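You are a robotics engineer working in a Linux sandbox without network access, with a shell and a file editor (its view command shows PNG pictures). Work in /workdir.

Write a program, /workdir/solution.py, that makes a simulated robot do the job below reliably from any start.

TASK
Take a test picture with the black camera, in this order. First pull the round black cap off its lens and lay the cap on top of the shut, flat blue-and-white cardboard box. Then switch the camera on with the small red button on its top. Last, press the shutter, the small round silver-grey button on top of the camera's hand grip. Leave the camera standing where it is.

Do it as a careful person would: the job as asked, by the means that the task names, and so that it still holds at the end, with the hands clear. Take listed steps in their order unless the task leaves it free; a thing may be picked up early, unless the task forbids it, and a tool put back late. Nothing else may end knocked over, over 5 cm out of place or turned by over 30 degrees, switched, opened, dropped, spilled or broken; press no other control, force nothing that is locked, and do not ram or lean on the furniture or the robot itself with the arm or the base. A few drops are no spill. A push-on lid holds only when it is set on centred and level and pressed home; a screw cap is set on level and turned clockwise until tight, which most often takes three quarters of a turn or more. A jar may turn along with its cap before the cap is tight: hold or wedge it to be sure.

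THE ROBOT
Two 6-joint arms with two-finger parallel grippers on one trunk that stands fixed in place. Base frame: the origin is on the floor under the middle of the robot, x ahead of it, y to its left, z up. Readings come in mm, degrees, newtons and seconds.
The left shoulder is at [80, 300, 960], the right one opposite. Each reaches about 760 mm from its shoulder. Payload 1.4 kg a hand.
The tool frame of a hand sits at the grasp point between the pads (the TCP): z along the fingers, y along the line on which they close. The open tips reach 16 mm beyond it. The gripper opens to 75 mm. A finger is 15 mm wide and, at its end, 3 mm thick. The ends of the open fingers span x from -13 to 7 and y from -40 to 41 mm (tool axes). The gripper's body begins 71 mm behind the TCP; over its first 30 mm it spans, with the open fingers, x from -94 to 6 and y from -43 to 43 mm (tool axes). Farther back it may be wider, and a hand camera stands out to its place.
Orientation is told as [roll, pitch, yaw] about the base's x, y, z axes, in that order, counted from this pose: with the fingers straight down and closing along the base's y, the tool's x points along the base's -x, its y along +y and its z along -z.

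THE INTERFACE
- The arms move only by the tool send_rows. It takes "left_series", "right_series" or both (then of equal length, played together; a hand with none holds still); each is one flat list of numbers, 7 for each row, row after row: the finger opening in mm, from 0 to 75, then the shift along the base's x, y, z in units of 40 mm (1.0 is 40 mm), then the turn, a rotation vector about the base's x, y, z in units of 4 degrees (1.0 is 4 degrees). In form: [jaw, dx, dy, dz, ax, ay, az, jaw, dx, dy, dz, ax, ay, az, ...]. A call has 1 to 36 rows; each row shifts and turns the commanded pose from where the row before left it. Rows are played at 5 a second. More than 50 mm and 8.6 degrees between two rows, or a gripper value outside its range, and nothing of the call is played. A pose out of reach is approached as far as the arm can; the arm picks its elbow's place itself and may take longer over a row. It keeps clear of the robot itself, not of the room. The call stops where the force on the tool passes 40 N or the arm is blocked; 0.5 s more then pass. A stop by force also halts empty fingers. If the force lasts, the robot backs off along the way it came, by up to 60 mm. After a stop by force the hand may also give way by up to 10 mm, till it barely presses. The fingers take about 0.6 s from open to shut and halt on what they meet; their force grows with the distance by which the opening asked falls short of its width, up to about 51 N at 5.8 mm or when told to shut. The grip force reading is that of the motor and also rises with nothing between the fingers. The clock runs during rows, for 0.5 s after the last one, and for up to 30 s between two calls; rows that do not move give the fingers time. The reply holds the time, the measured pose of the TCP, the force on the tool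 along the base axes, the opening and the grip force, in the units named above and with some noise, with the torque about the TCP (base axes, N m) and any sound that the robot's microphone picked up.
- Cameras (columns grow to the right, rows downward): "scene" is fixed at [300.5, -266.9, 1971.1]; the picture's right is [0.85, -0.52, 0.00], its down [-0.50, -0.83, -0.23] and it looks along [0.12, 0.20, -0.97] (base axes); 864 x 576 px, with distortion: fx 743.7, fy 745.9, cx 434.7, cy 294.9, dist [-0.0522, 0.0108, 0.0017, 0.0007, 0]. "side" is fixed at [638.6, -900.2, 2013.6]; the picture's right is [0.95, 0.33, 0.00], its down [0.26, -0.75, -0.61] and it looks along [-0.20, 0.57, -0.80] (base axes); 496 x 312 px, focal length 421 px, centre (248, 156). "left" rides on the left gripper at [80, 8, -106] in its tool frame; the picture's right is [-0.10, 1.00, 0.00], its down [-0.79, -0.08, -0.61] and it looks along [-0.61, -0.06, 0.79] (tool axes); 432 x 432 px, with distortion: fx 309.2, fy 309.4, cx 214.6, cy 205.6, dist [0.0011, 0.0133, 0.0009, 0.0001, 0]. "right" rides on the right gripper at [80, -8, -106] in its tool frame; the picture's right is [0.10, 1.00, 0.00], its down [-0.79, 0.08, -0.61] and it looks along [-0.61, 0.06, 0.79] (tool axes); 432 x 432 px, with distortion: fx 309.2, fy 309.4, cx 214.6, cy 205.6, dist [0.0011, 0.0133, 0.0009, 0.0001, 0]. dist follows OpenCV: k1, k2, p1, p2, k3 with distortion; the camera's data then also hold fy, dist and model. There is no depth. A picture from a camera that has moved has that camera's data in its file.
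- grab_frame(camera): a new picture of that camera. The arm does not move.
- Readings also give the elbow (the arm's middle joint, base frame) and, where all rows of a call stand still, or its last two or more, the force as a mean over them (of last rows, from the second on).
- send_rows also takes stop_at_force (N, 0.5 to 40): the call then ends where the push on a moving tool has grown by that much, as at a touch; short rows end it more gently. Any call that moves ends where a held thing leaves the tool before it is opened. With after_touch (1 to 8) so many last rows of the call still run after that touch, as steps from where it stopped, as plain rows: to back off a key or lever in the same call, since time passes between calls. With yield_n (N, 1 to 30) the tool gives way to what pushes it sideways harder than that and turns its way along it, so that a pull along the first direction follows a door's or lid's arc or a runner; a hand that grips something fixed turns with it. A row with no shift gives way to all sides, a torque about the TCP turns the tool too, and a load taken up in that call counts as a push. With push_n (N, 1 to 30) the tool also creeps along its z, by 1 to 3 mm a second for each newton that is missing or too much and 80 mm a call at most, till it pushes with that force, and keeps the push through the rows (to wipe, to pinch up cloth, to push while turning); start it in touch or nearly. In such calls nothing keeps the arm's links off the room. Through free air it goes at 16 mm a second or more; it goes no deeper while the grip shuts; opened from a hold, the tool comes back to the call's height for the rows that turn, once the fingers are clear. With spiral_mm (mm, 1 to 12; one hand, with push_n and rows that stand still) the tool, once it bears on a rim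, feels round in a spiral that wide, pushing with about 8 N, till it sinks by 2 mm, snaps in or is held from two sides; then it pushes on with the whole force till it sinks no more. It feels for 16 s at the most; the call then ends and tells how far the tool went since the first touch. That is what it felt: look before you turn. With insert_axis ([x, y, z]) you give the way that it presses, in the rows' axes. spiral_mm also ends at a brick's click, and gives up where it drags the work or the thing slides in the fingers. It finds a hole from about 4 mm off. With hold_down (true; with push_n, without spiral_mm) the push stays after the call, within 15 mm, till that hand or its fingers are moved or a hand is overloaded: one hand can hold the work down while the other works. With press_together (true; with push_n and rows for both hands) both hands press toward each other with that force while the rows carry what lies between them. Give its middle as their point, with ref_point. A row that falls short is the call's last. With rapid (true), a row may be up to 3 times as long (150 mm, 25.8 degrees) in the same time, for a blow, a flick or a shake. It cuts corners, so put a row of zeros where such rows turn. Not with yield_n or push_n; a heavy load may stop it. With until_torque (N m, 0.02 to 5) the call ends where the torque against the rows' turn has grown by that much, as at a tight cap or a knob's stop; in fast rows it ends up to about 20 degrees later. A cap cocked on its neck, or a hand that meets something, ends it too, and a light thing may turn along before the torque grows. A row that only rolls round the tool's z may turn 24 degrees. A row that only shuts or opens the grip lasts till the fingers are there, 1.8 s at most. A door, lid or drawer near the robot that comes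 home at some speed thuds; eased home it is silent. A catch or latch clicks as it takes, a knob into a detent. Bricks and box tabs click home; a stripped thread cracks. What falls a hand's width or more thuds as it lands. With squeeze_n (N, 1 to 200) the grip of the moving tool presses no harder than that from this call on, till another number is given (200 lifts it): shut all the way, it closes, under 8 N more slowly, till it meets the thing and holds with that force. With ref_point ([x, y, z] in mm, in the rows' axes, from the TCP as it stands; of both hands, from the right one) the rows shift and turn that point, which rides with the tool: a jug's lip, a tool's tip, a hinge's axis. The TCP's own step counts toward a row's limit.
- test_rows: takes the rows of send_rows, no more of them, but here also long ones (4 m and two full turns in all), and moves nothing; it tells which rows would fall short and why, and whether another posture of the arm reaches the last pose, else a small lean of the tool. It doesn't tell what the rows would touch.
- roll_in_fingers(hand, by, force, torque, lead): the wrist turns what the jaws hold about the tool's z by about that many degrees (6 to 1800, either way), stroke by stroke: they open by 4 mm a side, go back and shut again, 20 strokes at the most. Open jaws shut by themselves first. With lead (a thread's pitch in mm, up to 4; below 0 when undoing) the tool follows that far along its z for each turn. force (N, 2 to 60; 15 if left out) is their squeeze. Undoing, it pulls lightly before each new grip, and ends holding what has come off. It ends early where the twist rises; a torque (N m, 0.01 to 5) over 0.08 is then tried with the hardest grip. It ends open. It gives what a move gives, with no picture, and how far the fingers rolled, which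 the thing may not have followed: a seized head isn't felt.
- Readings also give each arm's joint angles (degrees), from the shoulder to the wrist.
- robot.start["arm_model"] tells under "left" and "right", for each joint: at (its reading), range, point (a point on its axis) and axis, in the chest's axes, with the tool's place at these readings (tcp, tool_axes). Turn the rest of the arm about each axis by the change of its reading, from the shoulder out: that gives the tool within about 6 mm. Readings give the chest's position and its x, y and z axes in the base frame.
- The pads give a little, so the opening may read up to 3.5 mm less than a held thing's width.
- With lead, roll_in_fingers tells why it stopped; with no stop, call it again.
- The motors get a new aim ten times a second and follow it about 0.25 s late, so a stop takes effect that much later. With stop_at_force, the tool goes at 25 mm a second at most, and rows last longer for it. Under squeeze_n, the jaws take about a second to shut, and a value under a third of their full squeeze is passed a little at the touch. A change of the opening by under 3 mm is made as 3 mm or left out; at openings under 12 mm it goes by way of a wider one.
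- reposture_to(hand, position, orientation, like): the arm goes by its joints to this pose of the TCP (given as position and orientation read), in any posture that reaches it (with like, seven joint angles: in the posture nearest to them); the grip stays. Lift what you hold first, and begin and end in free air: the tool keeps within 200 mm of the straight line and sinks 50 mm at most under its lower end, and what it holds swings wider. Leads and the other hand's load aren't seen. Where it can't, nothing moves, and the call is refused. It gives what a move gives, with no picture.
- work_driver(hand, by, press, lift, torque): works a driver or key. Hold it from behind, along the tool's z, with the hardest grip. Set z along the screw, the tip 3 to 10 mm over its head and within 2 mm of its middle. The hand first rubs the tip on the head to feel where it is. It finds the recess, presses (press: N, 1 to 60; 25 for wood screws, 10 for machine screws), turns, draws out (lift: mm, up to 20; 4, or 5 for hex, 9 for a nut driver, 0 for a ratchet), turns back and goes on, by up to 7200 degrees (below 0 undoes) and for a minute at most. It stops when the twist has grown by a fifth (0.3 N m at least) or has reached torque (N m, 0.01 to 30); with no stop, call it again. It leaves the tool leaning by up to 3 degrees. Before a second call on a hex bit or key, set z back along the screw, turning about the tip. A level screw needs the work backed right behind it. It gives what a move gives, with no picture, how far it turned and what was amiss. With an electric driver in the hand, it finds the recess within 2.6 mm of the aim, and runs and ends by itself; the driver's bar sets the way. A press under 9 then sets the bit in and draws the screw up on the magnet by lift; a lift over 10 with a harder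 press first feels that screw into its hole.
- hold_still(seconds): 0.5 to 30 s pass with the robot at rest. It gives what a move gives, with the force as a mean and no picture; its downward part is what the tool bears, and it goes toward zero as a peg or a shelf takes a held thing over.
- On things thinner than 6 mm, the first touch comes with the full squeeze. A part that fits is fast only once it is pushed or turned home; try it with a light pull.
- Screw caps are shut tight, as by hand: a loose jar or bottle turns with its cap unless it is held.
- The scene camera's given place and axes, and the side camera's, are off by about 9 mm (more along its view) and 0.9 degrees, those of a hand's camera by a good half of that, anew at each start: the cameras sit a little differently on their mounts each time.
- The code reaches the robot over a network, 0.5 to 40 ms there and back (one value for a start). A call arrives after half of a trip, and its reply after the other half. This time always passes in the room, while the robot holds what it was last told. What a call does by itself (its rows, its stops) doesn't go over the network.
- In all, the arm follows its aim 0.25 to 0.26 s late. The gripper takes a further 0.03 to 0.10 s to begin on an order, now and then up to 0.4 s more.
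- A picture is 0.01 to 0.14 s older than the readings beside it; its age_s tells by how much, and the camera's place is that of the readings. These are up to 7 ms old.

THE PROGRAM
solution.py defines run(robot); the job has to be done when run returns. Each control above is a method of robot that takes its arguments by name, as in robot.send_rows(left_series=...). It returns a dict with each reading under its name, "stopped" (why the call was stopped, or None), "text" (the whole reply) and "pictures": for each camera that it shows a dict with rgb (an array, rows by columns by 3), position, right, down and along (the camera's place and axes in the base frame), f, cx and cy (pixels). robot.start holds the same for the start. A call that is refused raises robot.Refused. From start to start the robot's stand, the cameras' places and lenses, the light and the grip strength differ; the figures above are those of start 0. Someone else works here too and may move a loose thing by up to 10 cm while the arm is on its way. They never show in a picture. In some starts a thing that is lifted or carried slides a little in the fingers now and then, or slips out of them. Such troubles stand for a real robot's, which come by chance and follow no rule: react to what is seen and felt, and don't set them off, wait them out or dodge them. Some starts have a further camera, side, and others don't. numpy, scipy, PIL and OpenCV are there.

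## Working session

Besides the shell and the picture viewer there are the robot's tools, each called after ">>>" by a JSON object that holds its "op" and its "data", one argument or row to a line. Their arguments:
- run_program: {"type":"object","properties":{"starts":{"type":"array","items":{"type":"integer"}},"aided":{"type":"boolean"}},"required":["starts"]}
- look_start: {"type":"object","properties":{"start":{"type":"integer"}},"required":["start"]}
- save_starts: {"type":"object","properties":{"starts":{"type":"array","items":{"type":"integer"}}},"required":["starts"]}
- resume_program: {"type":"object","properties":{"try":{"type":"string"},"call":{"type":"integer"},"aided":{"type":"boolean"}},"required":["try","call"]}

Start 0 reads:
time_s: 0.0
left_position: [305.5, 300.1, 884.5]
left_orientation: [0.3, 0.0, -0.6]
left_wrist_force: [-0.3, -0.2, -0.6]
left_ft_torque: [0.01, -0.02, 0.0]
left_finger_gap: 75.0
left_grasp_force: 0.1
left_joint angles: [0.3, 7.9, 0.0, 118.3, 53.7, 90.3, -0.3]
left_elbow: [116.1, 299.8, 1221.2]
right_position: [305.7, -300.4, 883.9]
right_orientation: [0.4, 0.0, 0.0]
right_wrist_force: [0.3, -0.2, 0.8]
right_ft_torque: [0.0, 0.03, 0.0]
right_finger_gap: 75.0
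right_grasp_force: 0.1
right_joint angles: [-0.3, 8.0, 0.0, 118.4, 53.6, 89.6, -0.3]
right_elbow: [117.2, -300.0, 1221.1]
chest position: [-0.0, -0.1, 960.1]
chest axes: [[1.0, 0.0, 0.0], [0.0, 1.0, 0.0], [0.0, 0.0, 1.0]]
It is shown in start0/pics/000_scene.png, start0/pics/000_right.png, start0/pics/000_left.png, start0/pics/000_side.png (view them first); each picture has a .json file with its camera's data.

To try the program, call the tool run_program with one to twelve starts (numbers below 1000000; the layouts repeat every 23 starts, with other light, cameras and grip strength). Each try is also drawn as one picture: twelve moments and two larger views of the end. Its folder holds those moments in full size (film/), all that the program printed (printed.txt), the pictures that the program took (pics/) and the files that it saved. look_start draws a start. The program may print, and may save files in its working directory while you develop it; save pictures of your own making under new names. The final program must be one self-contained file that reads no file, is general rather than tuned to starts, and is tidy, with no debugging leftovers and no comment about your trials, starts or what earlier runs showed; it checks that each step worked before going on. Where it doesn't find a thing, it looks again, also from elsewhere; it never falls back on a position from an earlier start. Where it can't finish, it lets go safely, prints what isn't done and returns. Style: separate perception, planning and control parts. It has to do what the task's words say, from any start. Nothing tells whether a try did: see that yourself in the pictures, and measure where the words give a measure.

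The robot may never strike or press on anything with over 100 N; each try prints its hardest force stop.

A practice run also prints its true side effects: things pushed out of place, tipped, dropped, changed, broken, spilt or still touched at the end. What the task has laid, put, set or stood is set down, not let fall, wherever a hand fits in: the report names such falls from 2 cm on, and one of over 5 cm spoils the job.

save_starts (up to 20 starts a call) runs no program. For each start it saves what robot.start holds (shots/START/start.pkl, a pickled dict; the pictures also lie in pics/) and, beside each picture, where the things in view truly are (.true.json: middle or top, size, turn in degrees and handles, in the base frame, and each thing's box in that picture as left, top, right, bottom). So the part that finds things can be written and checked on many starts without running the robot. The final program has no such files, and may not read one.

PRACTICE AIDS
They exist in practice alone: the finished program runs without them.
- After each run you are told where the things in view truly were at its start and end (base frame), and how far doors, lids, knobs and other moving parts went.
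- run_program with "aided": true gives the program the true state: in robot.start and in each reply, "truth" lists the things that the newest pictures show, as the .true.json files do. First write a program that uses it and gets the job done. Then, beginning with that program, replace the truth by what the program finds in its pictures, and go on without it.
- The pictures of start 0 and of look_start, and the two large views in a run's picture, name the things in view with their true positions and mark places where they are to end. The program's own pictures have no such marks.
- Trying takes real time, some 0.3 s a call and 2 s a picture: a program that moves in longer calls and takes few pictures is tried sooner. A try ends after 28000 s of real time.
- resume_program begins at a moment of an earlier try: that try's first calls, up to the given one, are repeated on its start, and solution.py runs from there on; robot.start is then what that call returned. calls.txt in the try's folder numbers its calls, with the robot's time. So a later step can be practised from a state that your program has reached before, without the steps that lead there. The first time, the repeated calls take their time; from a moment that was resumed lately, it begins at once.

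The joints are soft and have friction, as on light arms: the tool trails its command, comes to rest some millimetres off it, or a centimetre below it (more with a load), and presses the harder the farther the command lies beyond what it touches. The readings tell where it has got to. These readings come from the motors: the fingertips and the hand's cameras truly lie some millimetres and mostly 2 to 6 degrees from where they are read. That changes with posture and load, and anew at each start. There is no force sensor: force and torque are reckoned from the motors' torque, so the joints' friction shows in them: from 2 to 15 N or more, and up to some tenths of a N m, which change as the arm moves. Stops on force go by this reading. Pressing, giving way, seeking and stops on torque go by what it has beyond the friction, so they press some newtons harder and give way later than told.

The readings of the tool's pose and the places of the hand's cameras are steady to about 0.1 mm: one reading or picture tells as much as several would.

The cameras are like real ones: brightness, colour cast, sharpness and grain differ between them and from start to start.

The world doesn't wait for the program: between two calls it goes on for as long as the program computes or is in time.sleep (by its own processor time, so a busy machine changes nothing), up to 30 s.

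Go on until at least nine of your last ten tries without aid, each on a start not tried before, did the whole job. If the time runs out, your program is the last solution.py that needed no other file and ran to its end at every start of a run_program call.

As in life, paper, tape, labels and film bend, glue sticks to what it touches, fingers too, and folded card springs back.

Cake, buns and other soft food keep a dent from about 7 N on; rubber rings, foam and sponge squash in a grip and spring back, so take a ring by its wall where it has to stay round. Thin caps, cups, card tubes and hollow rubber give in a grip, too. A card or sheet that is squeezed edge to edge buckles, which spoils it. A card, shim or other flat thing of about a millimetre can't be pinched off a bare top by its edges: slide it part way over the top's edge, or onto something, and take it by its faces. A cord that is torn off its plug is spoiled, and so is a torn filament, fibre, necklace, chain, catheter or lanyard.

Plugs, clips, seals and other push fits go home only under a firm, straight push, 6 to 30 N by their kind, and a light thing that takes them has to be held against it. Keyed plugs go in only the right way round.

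```bash
cd /workdir; ls -laR . | head -50; cat start0/pics/*.json; nproc; python3 -c "import cv2, scipy, numpy; print(cv2.__version__, scipy.__version__, numpy.__version__)"; pip list 2>/dev/null
```

```text
.:
total 16
drwxr-xr-x  4 agent agent 4096 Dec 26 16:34 .
drwxr-xr-x 22 root  root  4096 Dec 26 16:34 ..
drwxr-xr-x  2 agent agent 4096 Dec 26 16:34 pics
drwxr-xr-x  3 agent agent 4096 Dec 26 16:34 start0

./pics:
total 8
drwxr-xr-x 2 agent agent 4096 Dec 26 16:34 .
drwxr-xr-x 4 agent agent 4096 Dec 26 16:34 ..

./start0:
total 12
drwxr-xr-x 3 agent agent 4096 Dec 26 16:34 .
drwxr-xr-x 4 agent agent 4096 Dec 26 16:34 ..
drwxr-xr-x 2 agent agent 4096 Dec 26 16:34 pics

./start0/pics:
total 1340
drwxr-xr-x 2 agent agent   4096 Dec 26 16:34 .
drwxr-xr-x 3 agent agent   4096 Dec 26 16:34 ..
-rw-r--r-- 1 agent agent    273 Jan  1  1970 000_left.json
-rw-r--r-- 1 agent agent 182595 Jan  1  1970 000_left.png
-rw-r--r-- 1 agent agent    273 Jan  1  1970 000_right.json
-rw-r--r-- 1 agent agent 198846 Jan  1  1970 000_right.png
-rw-r--r-- 1 agent agent    275 Jan  1  1970 000_scene.json
-rw-r--r-- 1 agent agent 680497 Jan  1  1970 000_scene.png
-rw-r--r-- 1 agent agent    195 Jan  1  1970 000_side.json
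-rw-r--r-- 1 agent agent 275054 Jan  1  1970 000_side.png
{"position": [226.2, 308.9, 991.0], "right": [0.1078, 0.9942, 0.0062], "down": [0.7845, -0.0889, 0.6137], "along": [0.6106, -0.0612, -0.7896], "f": 309.2, "cx": 214.6, "cy": 205.6, "fy": 309.4, "dist": [0.0011, 0.0133, 0.0009, 0.0001, 0], "model": "radial", "age_s": 0.107}{"position": [225.0, -309.3, 990.9], "right": [-0.0975, 0.9952, 0.0076], "down": [0.7855, 0.0722, 0.6146], "along": [0.6111, 0.0659, -0.7888], "f": 309.2, "cx": 214.6, "cy": 205.6, "fy": 309.4, "dist": [0.0011, 0.0133, 0.0009, 0.0001, 0], "model": "radial", "age_s": 0.105}{"position": [300.5, -266.9, 1971.1], "right": [0.8547, -0.5192, 0.0], "down": [-0.5047, -0.8308, -0.2344], "along": [0.1217, 0.2004, -0.9721], "f": 743.7, "cx": 434.7, "cy": 294.9, "fy": 745.9, "dist": [-0.0522, 0.0108, 0.0017, 0.0007, 0], "model": "radial", "age_s": 0.118}{"position": [638.6, -900.2, 2013.6], "right": [0.9455, 0.3256, 0.0], "down": [0.259, -0.7522, -0.6058], "along": [-0.1972, 0.5728, -0.7956], "f": 420.8, "cx": 248.0, "cy": 156.0, "age_s": 0.093}2
4.12.0 1.16.1 2.3.5
```

View /workdir/start0/pics/000_scene.png

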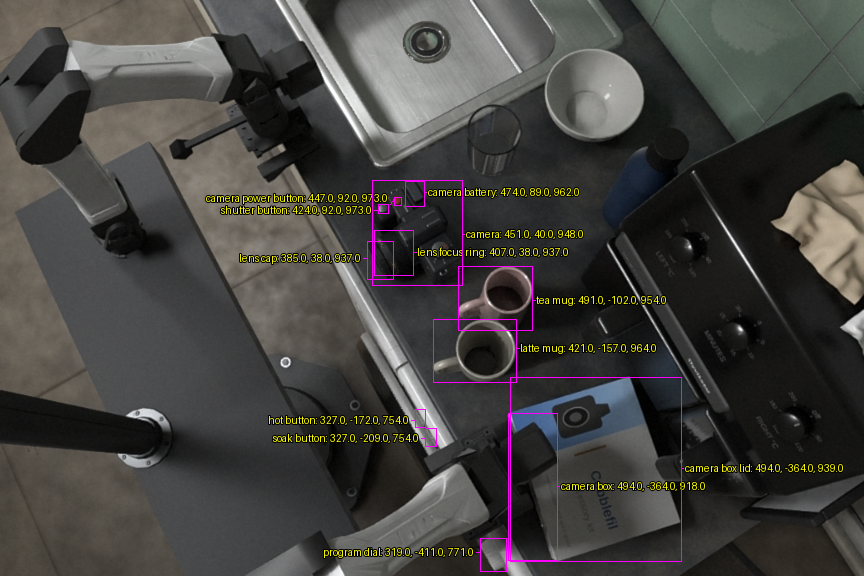

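View /workdir/start0/pics/000_right.png

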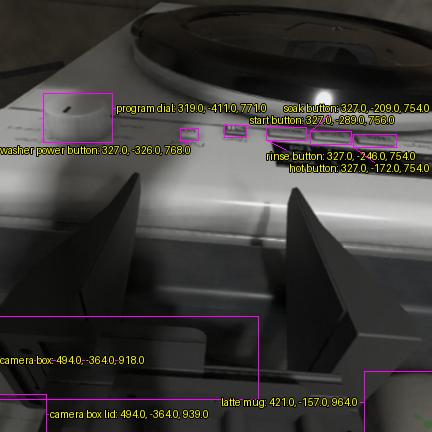

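View /workdir/start0/pics/000_left.png

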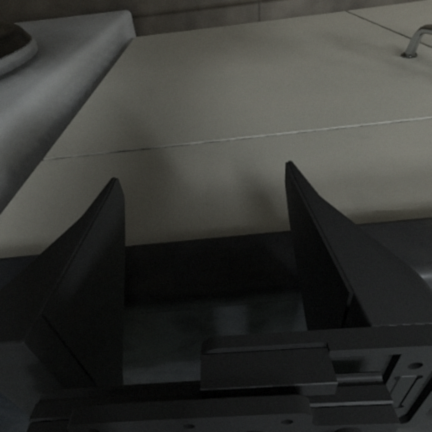

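View /workdir/start0/pics/000_side.png

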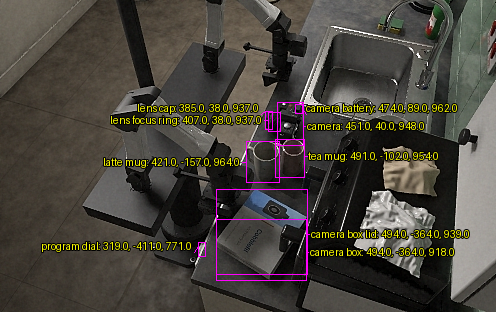

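>>> {"op": "save_starts", "data": {
  "starts": [0,1,2,3,4,5,6,7,8,9,10,11,12,13,14,15,16,17,18,19]
}}

```text
shots/0: start.pkl, pics/000_scene.true.json, pics/000_right.true.json, pics/000_left.true.json, pics/000_side.true.json
shots/1: start.pkl, pics/000_scene.true.json, pics/000_right.true.json, pics/000_left.true.json, pics/000_side.true.json
shots/2: start.pkl, pics/000_scene.true.json, pics/000_right.true.json, pics/000_left.true.json, pics/000_side.true.json
shots/3: start.pkl, pics/000_scene.true.json, pics/000_right.true.json, pics/000_left.true.json, pics/000_side.true.json
shots/4: start.pkl, pics/000_scene.true.json, pics/000_right.true.json, pics/000_left.true.json, pics/000_side.true.json
shots/5: start.pkl, pics/000_scene.true.json, pics/000_right.true.json, pics/000_left.true.json, pics/000_side.true.json
shots/6: start.pkl, pics/000_scene.true.json, pics/000_right.true.json, pics/000_left.true.json, pics/000_side.true.json
shots/7: start.pkl, pics/000_scene.true.json, pics/000_right.true.json, pics/000_left.true.json, pics/000_side.true.json
shots/8: start.pkl, pics/000_scene.true.json, pics/000_right.true.json, pics/000_left.true.json, pics/000_side.true.json
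shots/9: start.pkl, pics/000_scene.true.json, pics/000_right.true.json, pics/000_left.true.json, pics/000_side.true.json
shots/10: start.pkl, pics/000_scene.true.json, pics/000_right.true.json, pics/000_left.true.json, pics/000_side.true.json
shots/11: start.pkl, pics/000_scene.true.json, pics/000_right.true.json, pics/000_left.true.json, pics/000_side.true.json
shots/12: start.pkl, pics/000_scene.true.json, pics/000_right.true.json, pics/000_left.true.json, pics/000_side.true.json
shots/13: start.pkl, pics/000_scene.true.json, pics/000_right.true.json, pics/000_left.true.json, pics/000_side.true.json
shots/14: start.pkl, pics/000_scene.true.json, pics/000_right.true.json, pics/000_left.true.json, pics/000_side.true.json
shots/15: start.pkl, pics/000_scene.true.json, pics/000_right.true.json, pics/000_left.true.json, pics/000_side.true.json
shots/16: start.pkl, pics/000_scene.true.json, pics/000_right.true.json, pics/000_left.true.json, pics/000_side.true.json
shots/17: start.pkl, pics/000_scene.true.json, pics/000_right.true.json, pics/000_left.true.json, pics/000_side.true.json
shots/18: start.pkl, pics/000_scene.true.json, pics/000_right.true.json, pics/000_left.true.json, pics/000_side.true.json
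shots/19: start.pkl, pics/000_scene.true.json, pics/000_right.true.json, pics/000_left.true.json, pics/000_side.true.json
```

>>> {"op": "save_starts", "data": {
  "starts": [20,21,22,23,24,25,26,27,28,29,30,31,32,33,34,35,36,37,38,39]
}}

```text
shots/20: start.pkl, pics/000_scene.true.json, pics/000_right.true.json, pics/000_left.true.json, pics/000_side.true.json
shots/21: start.pkl, pics/000_scene.true.json, pics/000_right.true.json, pics/000_left.true.json, pics/000_side.true.json
shots/22: start.pkl, pics/000_scene.true.json, pics/000_right.true.json, pics/000_left.true.json, pics/000_side.true.json
shots/23: start.pkl, pics/000_scene.true.json, pics/000_right.true.json, pics/000_left.true.json, pics/000_side.true.json
shots/24: start.pkl, pics/000_scene.true.json, pics/000_right.true.json, pics/000_left.true.json, pics/000_side.true.json
shots/25: start.pkl, pics/000_scene.true.json, pics/000_right.true.json, pics/000_left.true.json, pics/000_side.true.json
shots/26: start.pkl, pics/000_scene.true.json, pics/000_right.true.json, pics/000_left.true.json, pics/000_side.true.json
shots/27: start.pkl, pics/000_scene.true.json, pics/000_right.true.json, pics/000_left.true.json, pics/000_side.true.json
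shots/28: start.pkl, pics/000_scene.true.json, pics/000_right.true.json, pics/000_left.true.json, pics/000_side.true.json
shots/29: start.pkl, pics/000_scene.true.json, pics/000_right.true.json, pics/000_left.true.json, pics/000_side.true.json
shots/30: start.pkl, pics/000_scene.true.json, pics/000_right.true.json, pics/000_left.true.json, pics/000_side.true.json
shots/31: start.pkl, pics/000_scene.true.json, pics/000_right.true.json, pics/000_left.true.json, pics/000_side.true.json
shots/32: start.pkl, pics/000_scene.true.json, pics/000_right.true.json, pics/000_left.true.json, pics/000_side.true.json
shots/33: start.pkl, pics/000_scene.true.json, pics/000_right.true.json, pics/000_left.true.json, pics/000_side.true.json
shots/34: start.pkl, pics/000_scene.true.json, pics/000_right.true.json, pics/000_left.true.json, pics/000_side.true.json
shots/35: start.pkl, pics/000_scene.true.json, pics/000_right.true.json, pics/000_left.true.json, pics/000_side.true.json
shots/36: start.pkl, pics/000_scene.true.json, pics/000_right.true.json, pics/000_left.true.json, pics/000_side.true.json
shots/37: start.pkl, pics/000_scene.true.json, pics/000_right.true.json, pics/000_left.true.json, pics/000_side.true.json
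shots/38: start.pkl, pics/000_scene.true.json, pics/000_right.true.json, pics/000_left.true.json, pics/000_side.true.json
shots/39: start.pkl, pics/000_scene.true.json, pics/000_right.true.json, pics/000_left.true.json, pics/000_side.true.json
```

```bash
cd /workdir; ls -la shots/0 shots/0/pics; cat shots/0/pics/000_scene.true.json; echo; python3 -c "
import pickle
s=pickle.load(open('shots/0/start.pkl','rb'))
for k,v in s.items():
    if k=='pictures':
        for c,p in v.items(): print(c,{a:(b if a!='rgb' else b.shape) for a,b in p.items()})
    else: print(k,':',v)
"
```

```text
shots/0:
total 3024
drwxr-xr-x  3 agent agent    4096 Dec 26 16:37 .
drwxr-xr-x 42 agent agent    4096 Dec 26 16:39 ..
drwxr-xr-x  2 agent agent    4096 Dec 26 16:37 pics
-rw-r--r--  1 agent agent 3082342 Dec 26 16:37 start.pkl

shots/0/pics:
total 1360
drwxr-xr-x 2 agent agent   4096 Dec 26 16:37 .
drwxr-xr-x 3 agent agent   4096 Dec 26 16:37 ..
-rw-r--r-- 1 agent agent    273 Jan  1  1970 000_left.json
-rw-r--r-- 1 agent agent 195468 Jan  1  1970 000_left.png
-rw-r--r-- 1 agent agent   2842 Jan  1  1970 000_left.true.json
-rw-r--r-- 1 agent agent    273 Jan  1  1970 000_right.json
-rw-r--r-- 1 agent agent 192674 Jan  1  1970 000_right.png
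-rw-r--r-- 1 agent agent   3100 Jan  1  1970 000_right.true.json
-rw-r--r-- 1 agent agent    275 Jan  1  1970 000_scene.json
-rw-r--r-- 1 agent agent 680398 Jan  1  1970 000_scene.png
-rw-r--r-- 1 agent agent   3219 Jan  1  1970 000_scene.true.json
-rw-r--r-- 1 agent agent    195 Jan  1  1970 000_side.json
-rw-r--r-- 1 agent agent 271576 Jan  1  1970 000_side.png
-rw-r--r-- 1 agent agent   3103 Jan  1  1970 000_side.true.json
{"time_s": 0.0, "things": [{"name": "lens focus ring", "centre": [407.0, 38.0, 937.0], "handles": [[412.0, 38.0, 937.0]], "moves": "turns", "axis": [-1.0, 0.0, 0.0], "pivot": [424.0, 38.0, 937.0], "now": 0.0, "shut_open": [0.0, 90.0], "box": [374, 230, 413, 275]}, {"name": "camera box", "centre": [494.0, -364.0, 918.0], "size": [204.0, 176.0, 37.0], "yaw": -104.0, "tilt": 0, "foot_top_z": [900.0, 937.0], "box": [508, 413, 557, 560]}, {"name": "camera power button", "centre": [447.0, 92.0, 973.0], "handles": [[447.0, 92.0, 976.0]], "moves": "slides", "axis": [0.0, 0.0, -1.0], "now": -0.0, "shut_open": [0.0, 2.0], "box": [394, 197, 401, 205]}, {"name": "shutter button", "centre": [424.0, 92.0, 973.0], "handles": [[424.0, 92.0, 976.0]], "moves": "slides", "axis": [0.0, 0.0, -1.0], "now": -0.0, "shut_open": [0.0, 2.0], "box": [378, 204, 388, 213]}, {"name": "washer power button", "centre": [327.0, -326.0, 768.0], "handles": [[325.0, -326.0, 768.0]], "moves": "slides", "axis": [1.0, 0.0, 0.0], "now": -0.0, "shut_open": [0.0, 2.0]}, {"name": "start button", "centre": [327.0, -289.0, 756.0], "handles": [[325.0, -289.0, 756.0]], "moves": "slides", "axis": [1.0, 0.0, 0.0], "now": -0.0, "shut_open": [0.0, 2.0]}, {"name": "rinse button", "centre": [327.0, -246.0, 754.0], "handles": [[325.0, -246.0, 754.0]], "moves": "slides", "axis": [1.0, 0.0, 0.0], "now": -0.0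, "shut_open": [0.0, 2.0]}, {"name": "program dial", "centre": [319.0, -411.0, 771.0], "handles": [[317.0, -411.0, 771.0]], "moves": "turns", "axis": [1.0, 0.0, 0.0], "pivot": [329.0, -411.0, 771.0], "now": 0.0, "shut_open": [0.0, 324.0], "box": [480, 538, 506, 571]}, {"name": "soak button", "centre": [327.0, -209.0, 754.0], "handles": [[325.0, -209.0, 754.0]], "moves": "slides", "axis": [1.0, 0.0, 0.0], "now": -0.0, "shut_open": [0.0, 2.0], "box": [425, 428, 436, 446]}, {"name": "hot button", "centre": [327.0, -172.0, 754.0], "handles": [[325.0, -172.0, 754.0]], "moves": "slides", "axis": [1.0, 0.0, 0.0], "now": -0.0, "shut_open": [0.0, 2.0], "box": [415, 409, 425, 427]}, {"name": "latte mug", "centre": [421.0, -157.0, 964.0], "size": [112.0, 75.0, 127.0], "yaw": 166.0, "tilt": 0, "foot_top_z": [900.0, 1027.0], "handles": [[375.0, -145.0, 974.0]], "box": [433, 319, 516, 382]}, {"name": "camera box lid", "centre": [494.0, -364.0, 939.0], "handles": [[410.0, -343.0, 939.0]], "moves": "turns", "axis": [0.24, 0.97, 0.0], "pivot": [579.0, -385.0, 939.0], "now": -0.0, "shut_open": [0.0, 150.0], "box": [510, 377, 681, 561]}, {"name": "lens cap", "centre": [385.0, 38.0, 937.0], "size": [59.0, 59.0, 9.0], "yaw": -90.0, "tilt": 90, "foot_top_z": [907.0, 966.0], "box": [367, 241, 393, 279]}, {"name": "camera battery", "centre": [474.0, 89.0, 962.0], "size": [30.0, 15.0, 40.0], "yaw": -90.0, "tilt": 0, "foot_top_z": [942.0, 982.0], "box": [405, 181, 424, 206]}, {"name": "tea mug", "centre": [491.0, -102.0, 954.0], "size": [106.0, 72.0, 108.0], "yaw": 167.0, "tilt": 0, "foot_top_z": [900.0, 1008.0], "handles": [[447.0, -92.0, 963.0]], "box": [458, 266, 532, 330]}, {"name": "camera", "centre": [451.0, 40.0, 948.0], "size": [151.0, 82.0, 96.0], "yaw": -90.0, "tilt": 0, "foot_top_z": [900.0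, 996.0], "box": [372, 180, 462, 285]}]}
stopped : None
text : time_s: 0.0
left_position: [305.5, 300.1, 884.5]
left_orientation: [0.3, 0.0, -0.6]
left_wrist_force: [-0.3, -0.2, -0.6]
left_ft_torque: [0.01, -0.02, 0.0]
left_finger_gap: 75.0
left_grasp_force: 0.1
left_joint angles: [0.3, 7.9, 0.0, 118.3, 53.7, 90.3, -0.3]
left_elbow: [116.1, 299.8, 1221.2]
right_position: [305.7, -300.4, 883.9]
right_orientation: [0.4, 0.0, 0.0]
right_wrist_force: [0.3, -0.2, 0.8]
right_ft_torque: [0.0, 0.03, 0.0]
right_finger_gap: 75.0
right_grasp_force: 0.1
right_joint angles: [-0.3, 8.0, 0.0, 118.4, 53.6, 89.6, -0.3]
right_elbow: [117.2, -300.0, 1221.1]
chest position: [-0.0, -0.1, 960.1]
chest axes: [[1.0, 0.0, 0.0], [0.0, 1.0, 0.0], [0.0, 0.0, 1.0]]
time_s : 0.0
left_position : [305.5, 300.1, 884.5]
left_orientation : [0.3, 0.0, -0.6]
left_wrist_force : [-0.3, -0.2, -0.6]
left_ft_torque : [0.01, -0.02, 0.0]
left_finger_gap : 75.0
left_grasp_force : 0.1
left_joint angles : [0.3, 7.9, 0.0, 118.3, 53.7, 90.3, -0.3]
left_elbow : [116.1, 299.8, 1221.2]
right_position : [305.7, -300.4, 883.9]
right_orientation : [0.4, 0.0, 0.0]
right_wrist_force : [0.3, -0.2, 0.8]
right_ft_torque : [0.0, 0.03, 0.0]
right_finger_gap : 75.0
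right_grasp_force : 0.1
right_joint angles : [-0.3, 8.0, 0.0, 118.4, 53.6, 89.6, -0.3]
right_elbow : [117.2, -300.0, 1221.1]
chest position : [-0.0, -0.1, 960.1]
chest axes : [[1.0, 0.0, 0.0], [0.0, 1.0, 0.0], [0.0, 0.0, 1.0]]
scene {'position': array([ 300.5, -266.9, 1971.1]), 'right': array([ 0.8547, -0.5192,  0.    ]), 'down': array([-0.5047, -0.8308, -0.2344]), 'along': array([ 0.1217,  0.2004, -0.9721]), 'f': 743.7, 'cx': 434.7, 'cy': 294.9, 'fy': 745.9, 'dist': array([-0.0522,  0.0108,  0.0017,  0.0007,  0.    ]), 'model': 'radial', 'age_s': 0.118, 'rgb': (576, 864, 3)}
right {'position': array([ 225. , -309.3,  990.9]), 'right': array([-0.0975,  0.9952,  0.0076]), 'down': array([0.7855, 0.0722, 0.6146]), 'along': array([ 0.6111,  0.0659, -0.7888]), 'f': 309.2, 'cx': 214.6, 'cy': 205.6, 'fy': 309.4, 'dist': array([0.0011, 0.0133, 0.0009, 0.0001, 0.    ]), 'model': 'radial', 'age_s': 0.105, 'rgb': (432, 432, 3)}
left {'position': array([226.2, 308.9, 991. ]), 'right': array([0.1078, 0.9942, 0.0062]), 'down': array([ 0.7845, -0.0889,  0.6137]), 'along': array([ 0.6106, -0.0612, -0.7896]), 'f': 309.2, 'cx': 214.6, 'cy': 205.6, 'fy': 309.4, 'dist': array([0.0011, 0.0133, 0.0009, 0.0001, 0.    ]), 'model': 'radial', 'age_s': 0.107, 'rgb': (432, 432, 3)}
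side {'position': array([ 638.6, -900.2, 2013.6]), 'right': array([0.9455, 0.3256, 0.    ]), 'down': array([ 0.259 , -0.7522, -0.6058]), 'along': array([-0.1972,  0.5728, -0.7956]), 'f': 420.8, 'cx': 248.0, 'cy': 156.0, 'age_s': 0.093, 'rgb': (312, 496, 3)}
arm_model : {'left': {'at': [0.26, 7.9, 0.0, 118.34, 53.72, 90.34, -0.32], 'range': [[-148.0, 173.0], [-88.0, 118.0], [0.0, 0.0], [2.0, 175.0], [-88.0, 88.0], [2.0, 178.0], [-118.0, 118.0]], 'point': [[60.0, 300.0, -40.9], [80.0, 299.9, 0.0], [80.0, 299.9, 0.0], [116.3, 299.7, 261.5], [349.3, 298.6, 165.1], [388.9, 298.5, 91.1], [349.4, 298.9, 55.8]], 'axis': [[0.0, 0.0, -1.0], [0.0046, 1.0, 0.0], [0.0, 0.0, 0.0], [0.0046, 1.0, 0.0], [0.0046, 1.0, 0.0], [1.0, -0.0046, 0.0007], [-0.0008, -0.006, 1.0]], 'slides': [False, False, False, False, False, False, False], 'tcp': [305.5, 300.1, -75.3], 'tool_axes': [[-1.0, 0.0102, -0.0007], [0.0101, 0.9999, 0.006], [0.0008, 0.006, -1.0]]}, 'right': {'at': [-0.33, 8.0, 0.0, 118.38, 53.57, 89.56, -0.33], 'range': [[-148.0, 173.0], [-88.0, 118.0], [0.0, 0.0], [2.0, 175.0], [-88.0, 88.0], [2.0, 178.0], [-118.0, 118.0]], 'point': [[60.0, -300.0, -40.9], [80.0, -300.1, 0.0], [80.0, -300.1, 0.0], [116.8, -300.3, 261.4], [349.6, -301.6, 164.4], [389.1, -301.9, 90.4], [349.7, -301.4, 55.1]], 'axis': [[0.0, 0.0, 1.0], [0.0057, 1.0, 0.0], [0.0, 0.0, 0.0], [0.0057, 1.0, 0.0], [0.0057, 1.0, 0.0], [-1.0, 0.0057, -0.0008], [0.0008, 0.0076, -1.0]], 'slides': [False, False, False, False, False, False, False], 'tcp': [305.8, -300.4, -75.9], 'tool_axes': [[-1.0, 0.0, -0.0008], [0.0, 1.0, 0.0076], [0.0008, 0.0076, -1.0]]}}
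```

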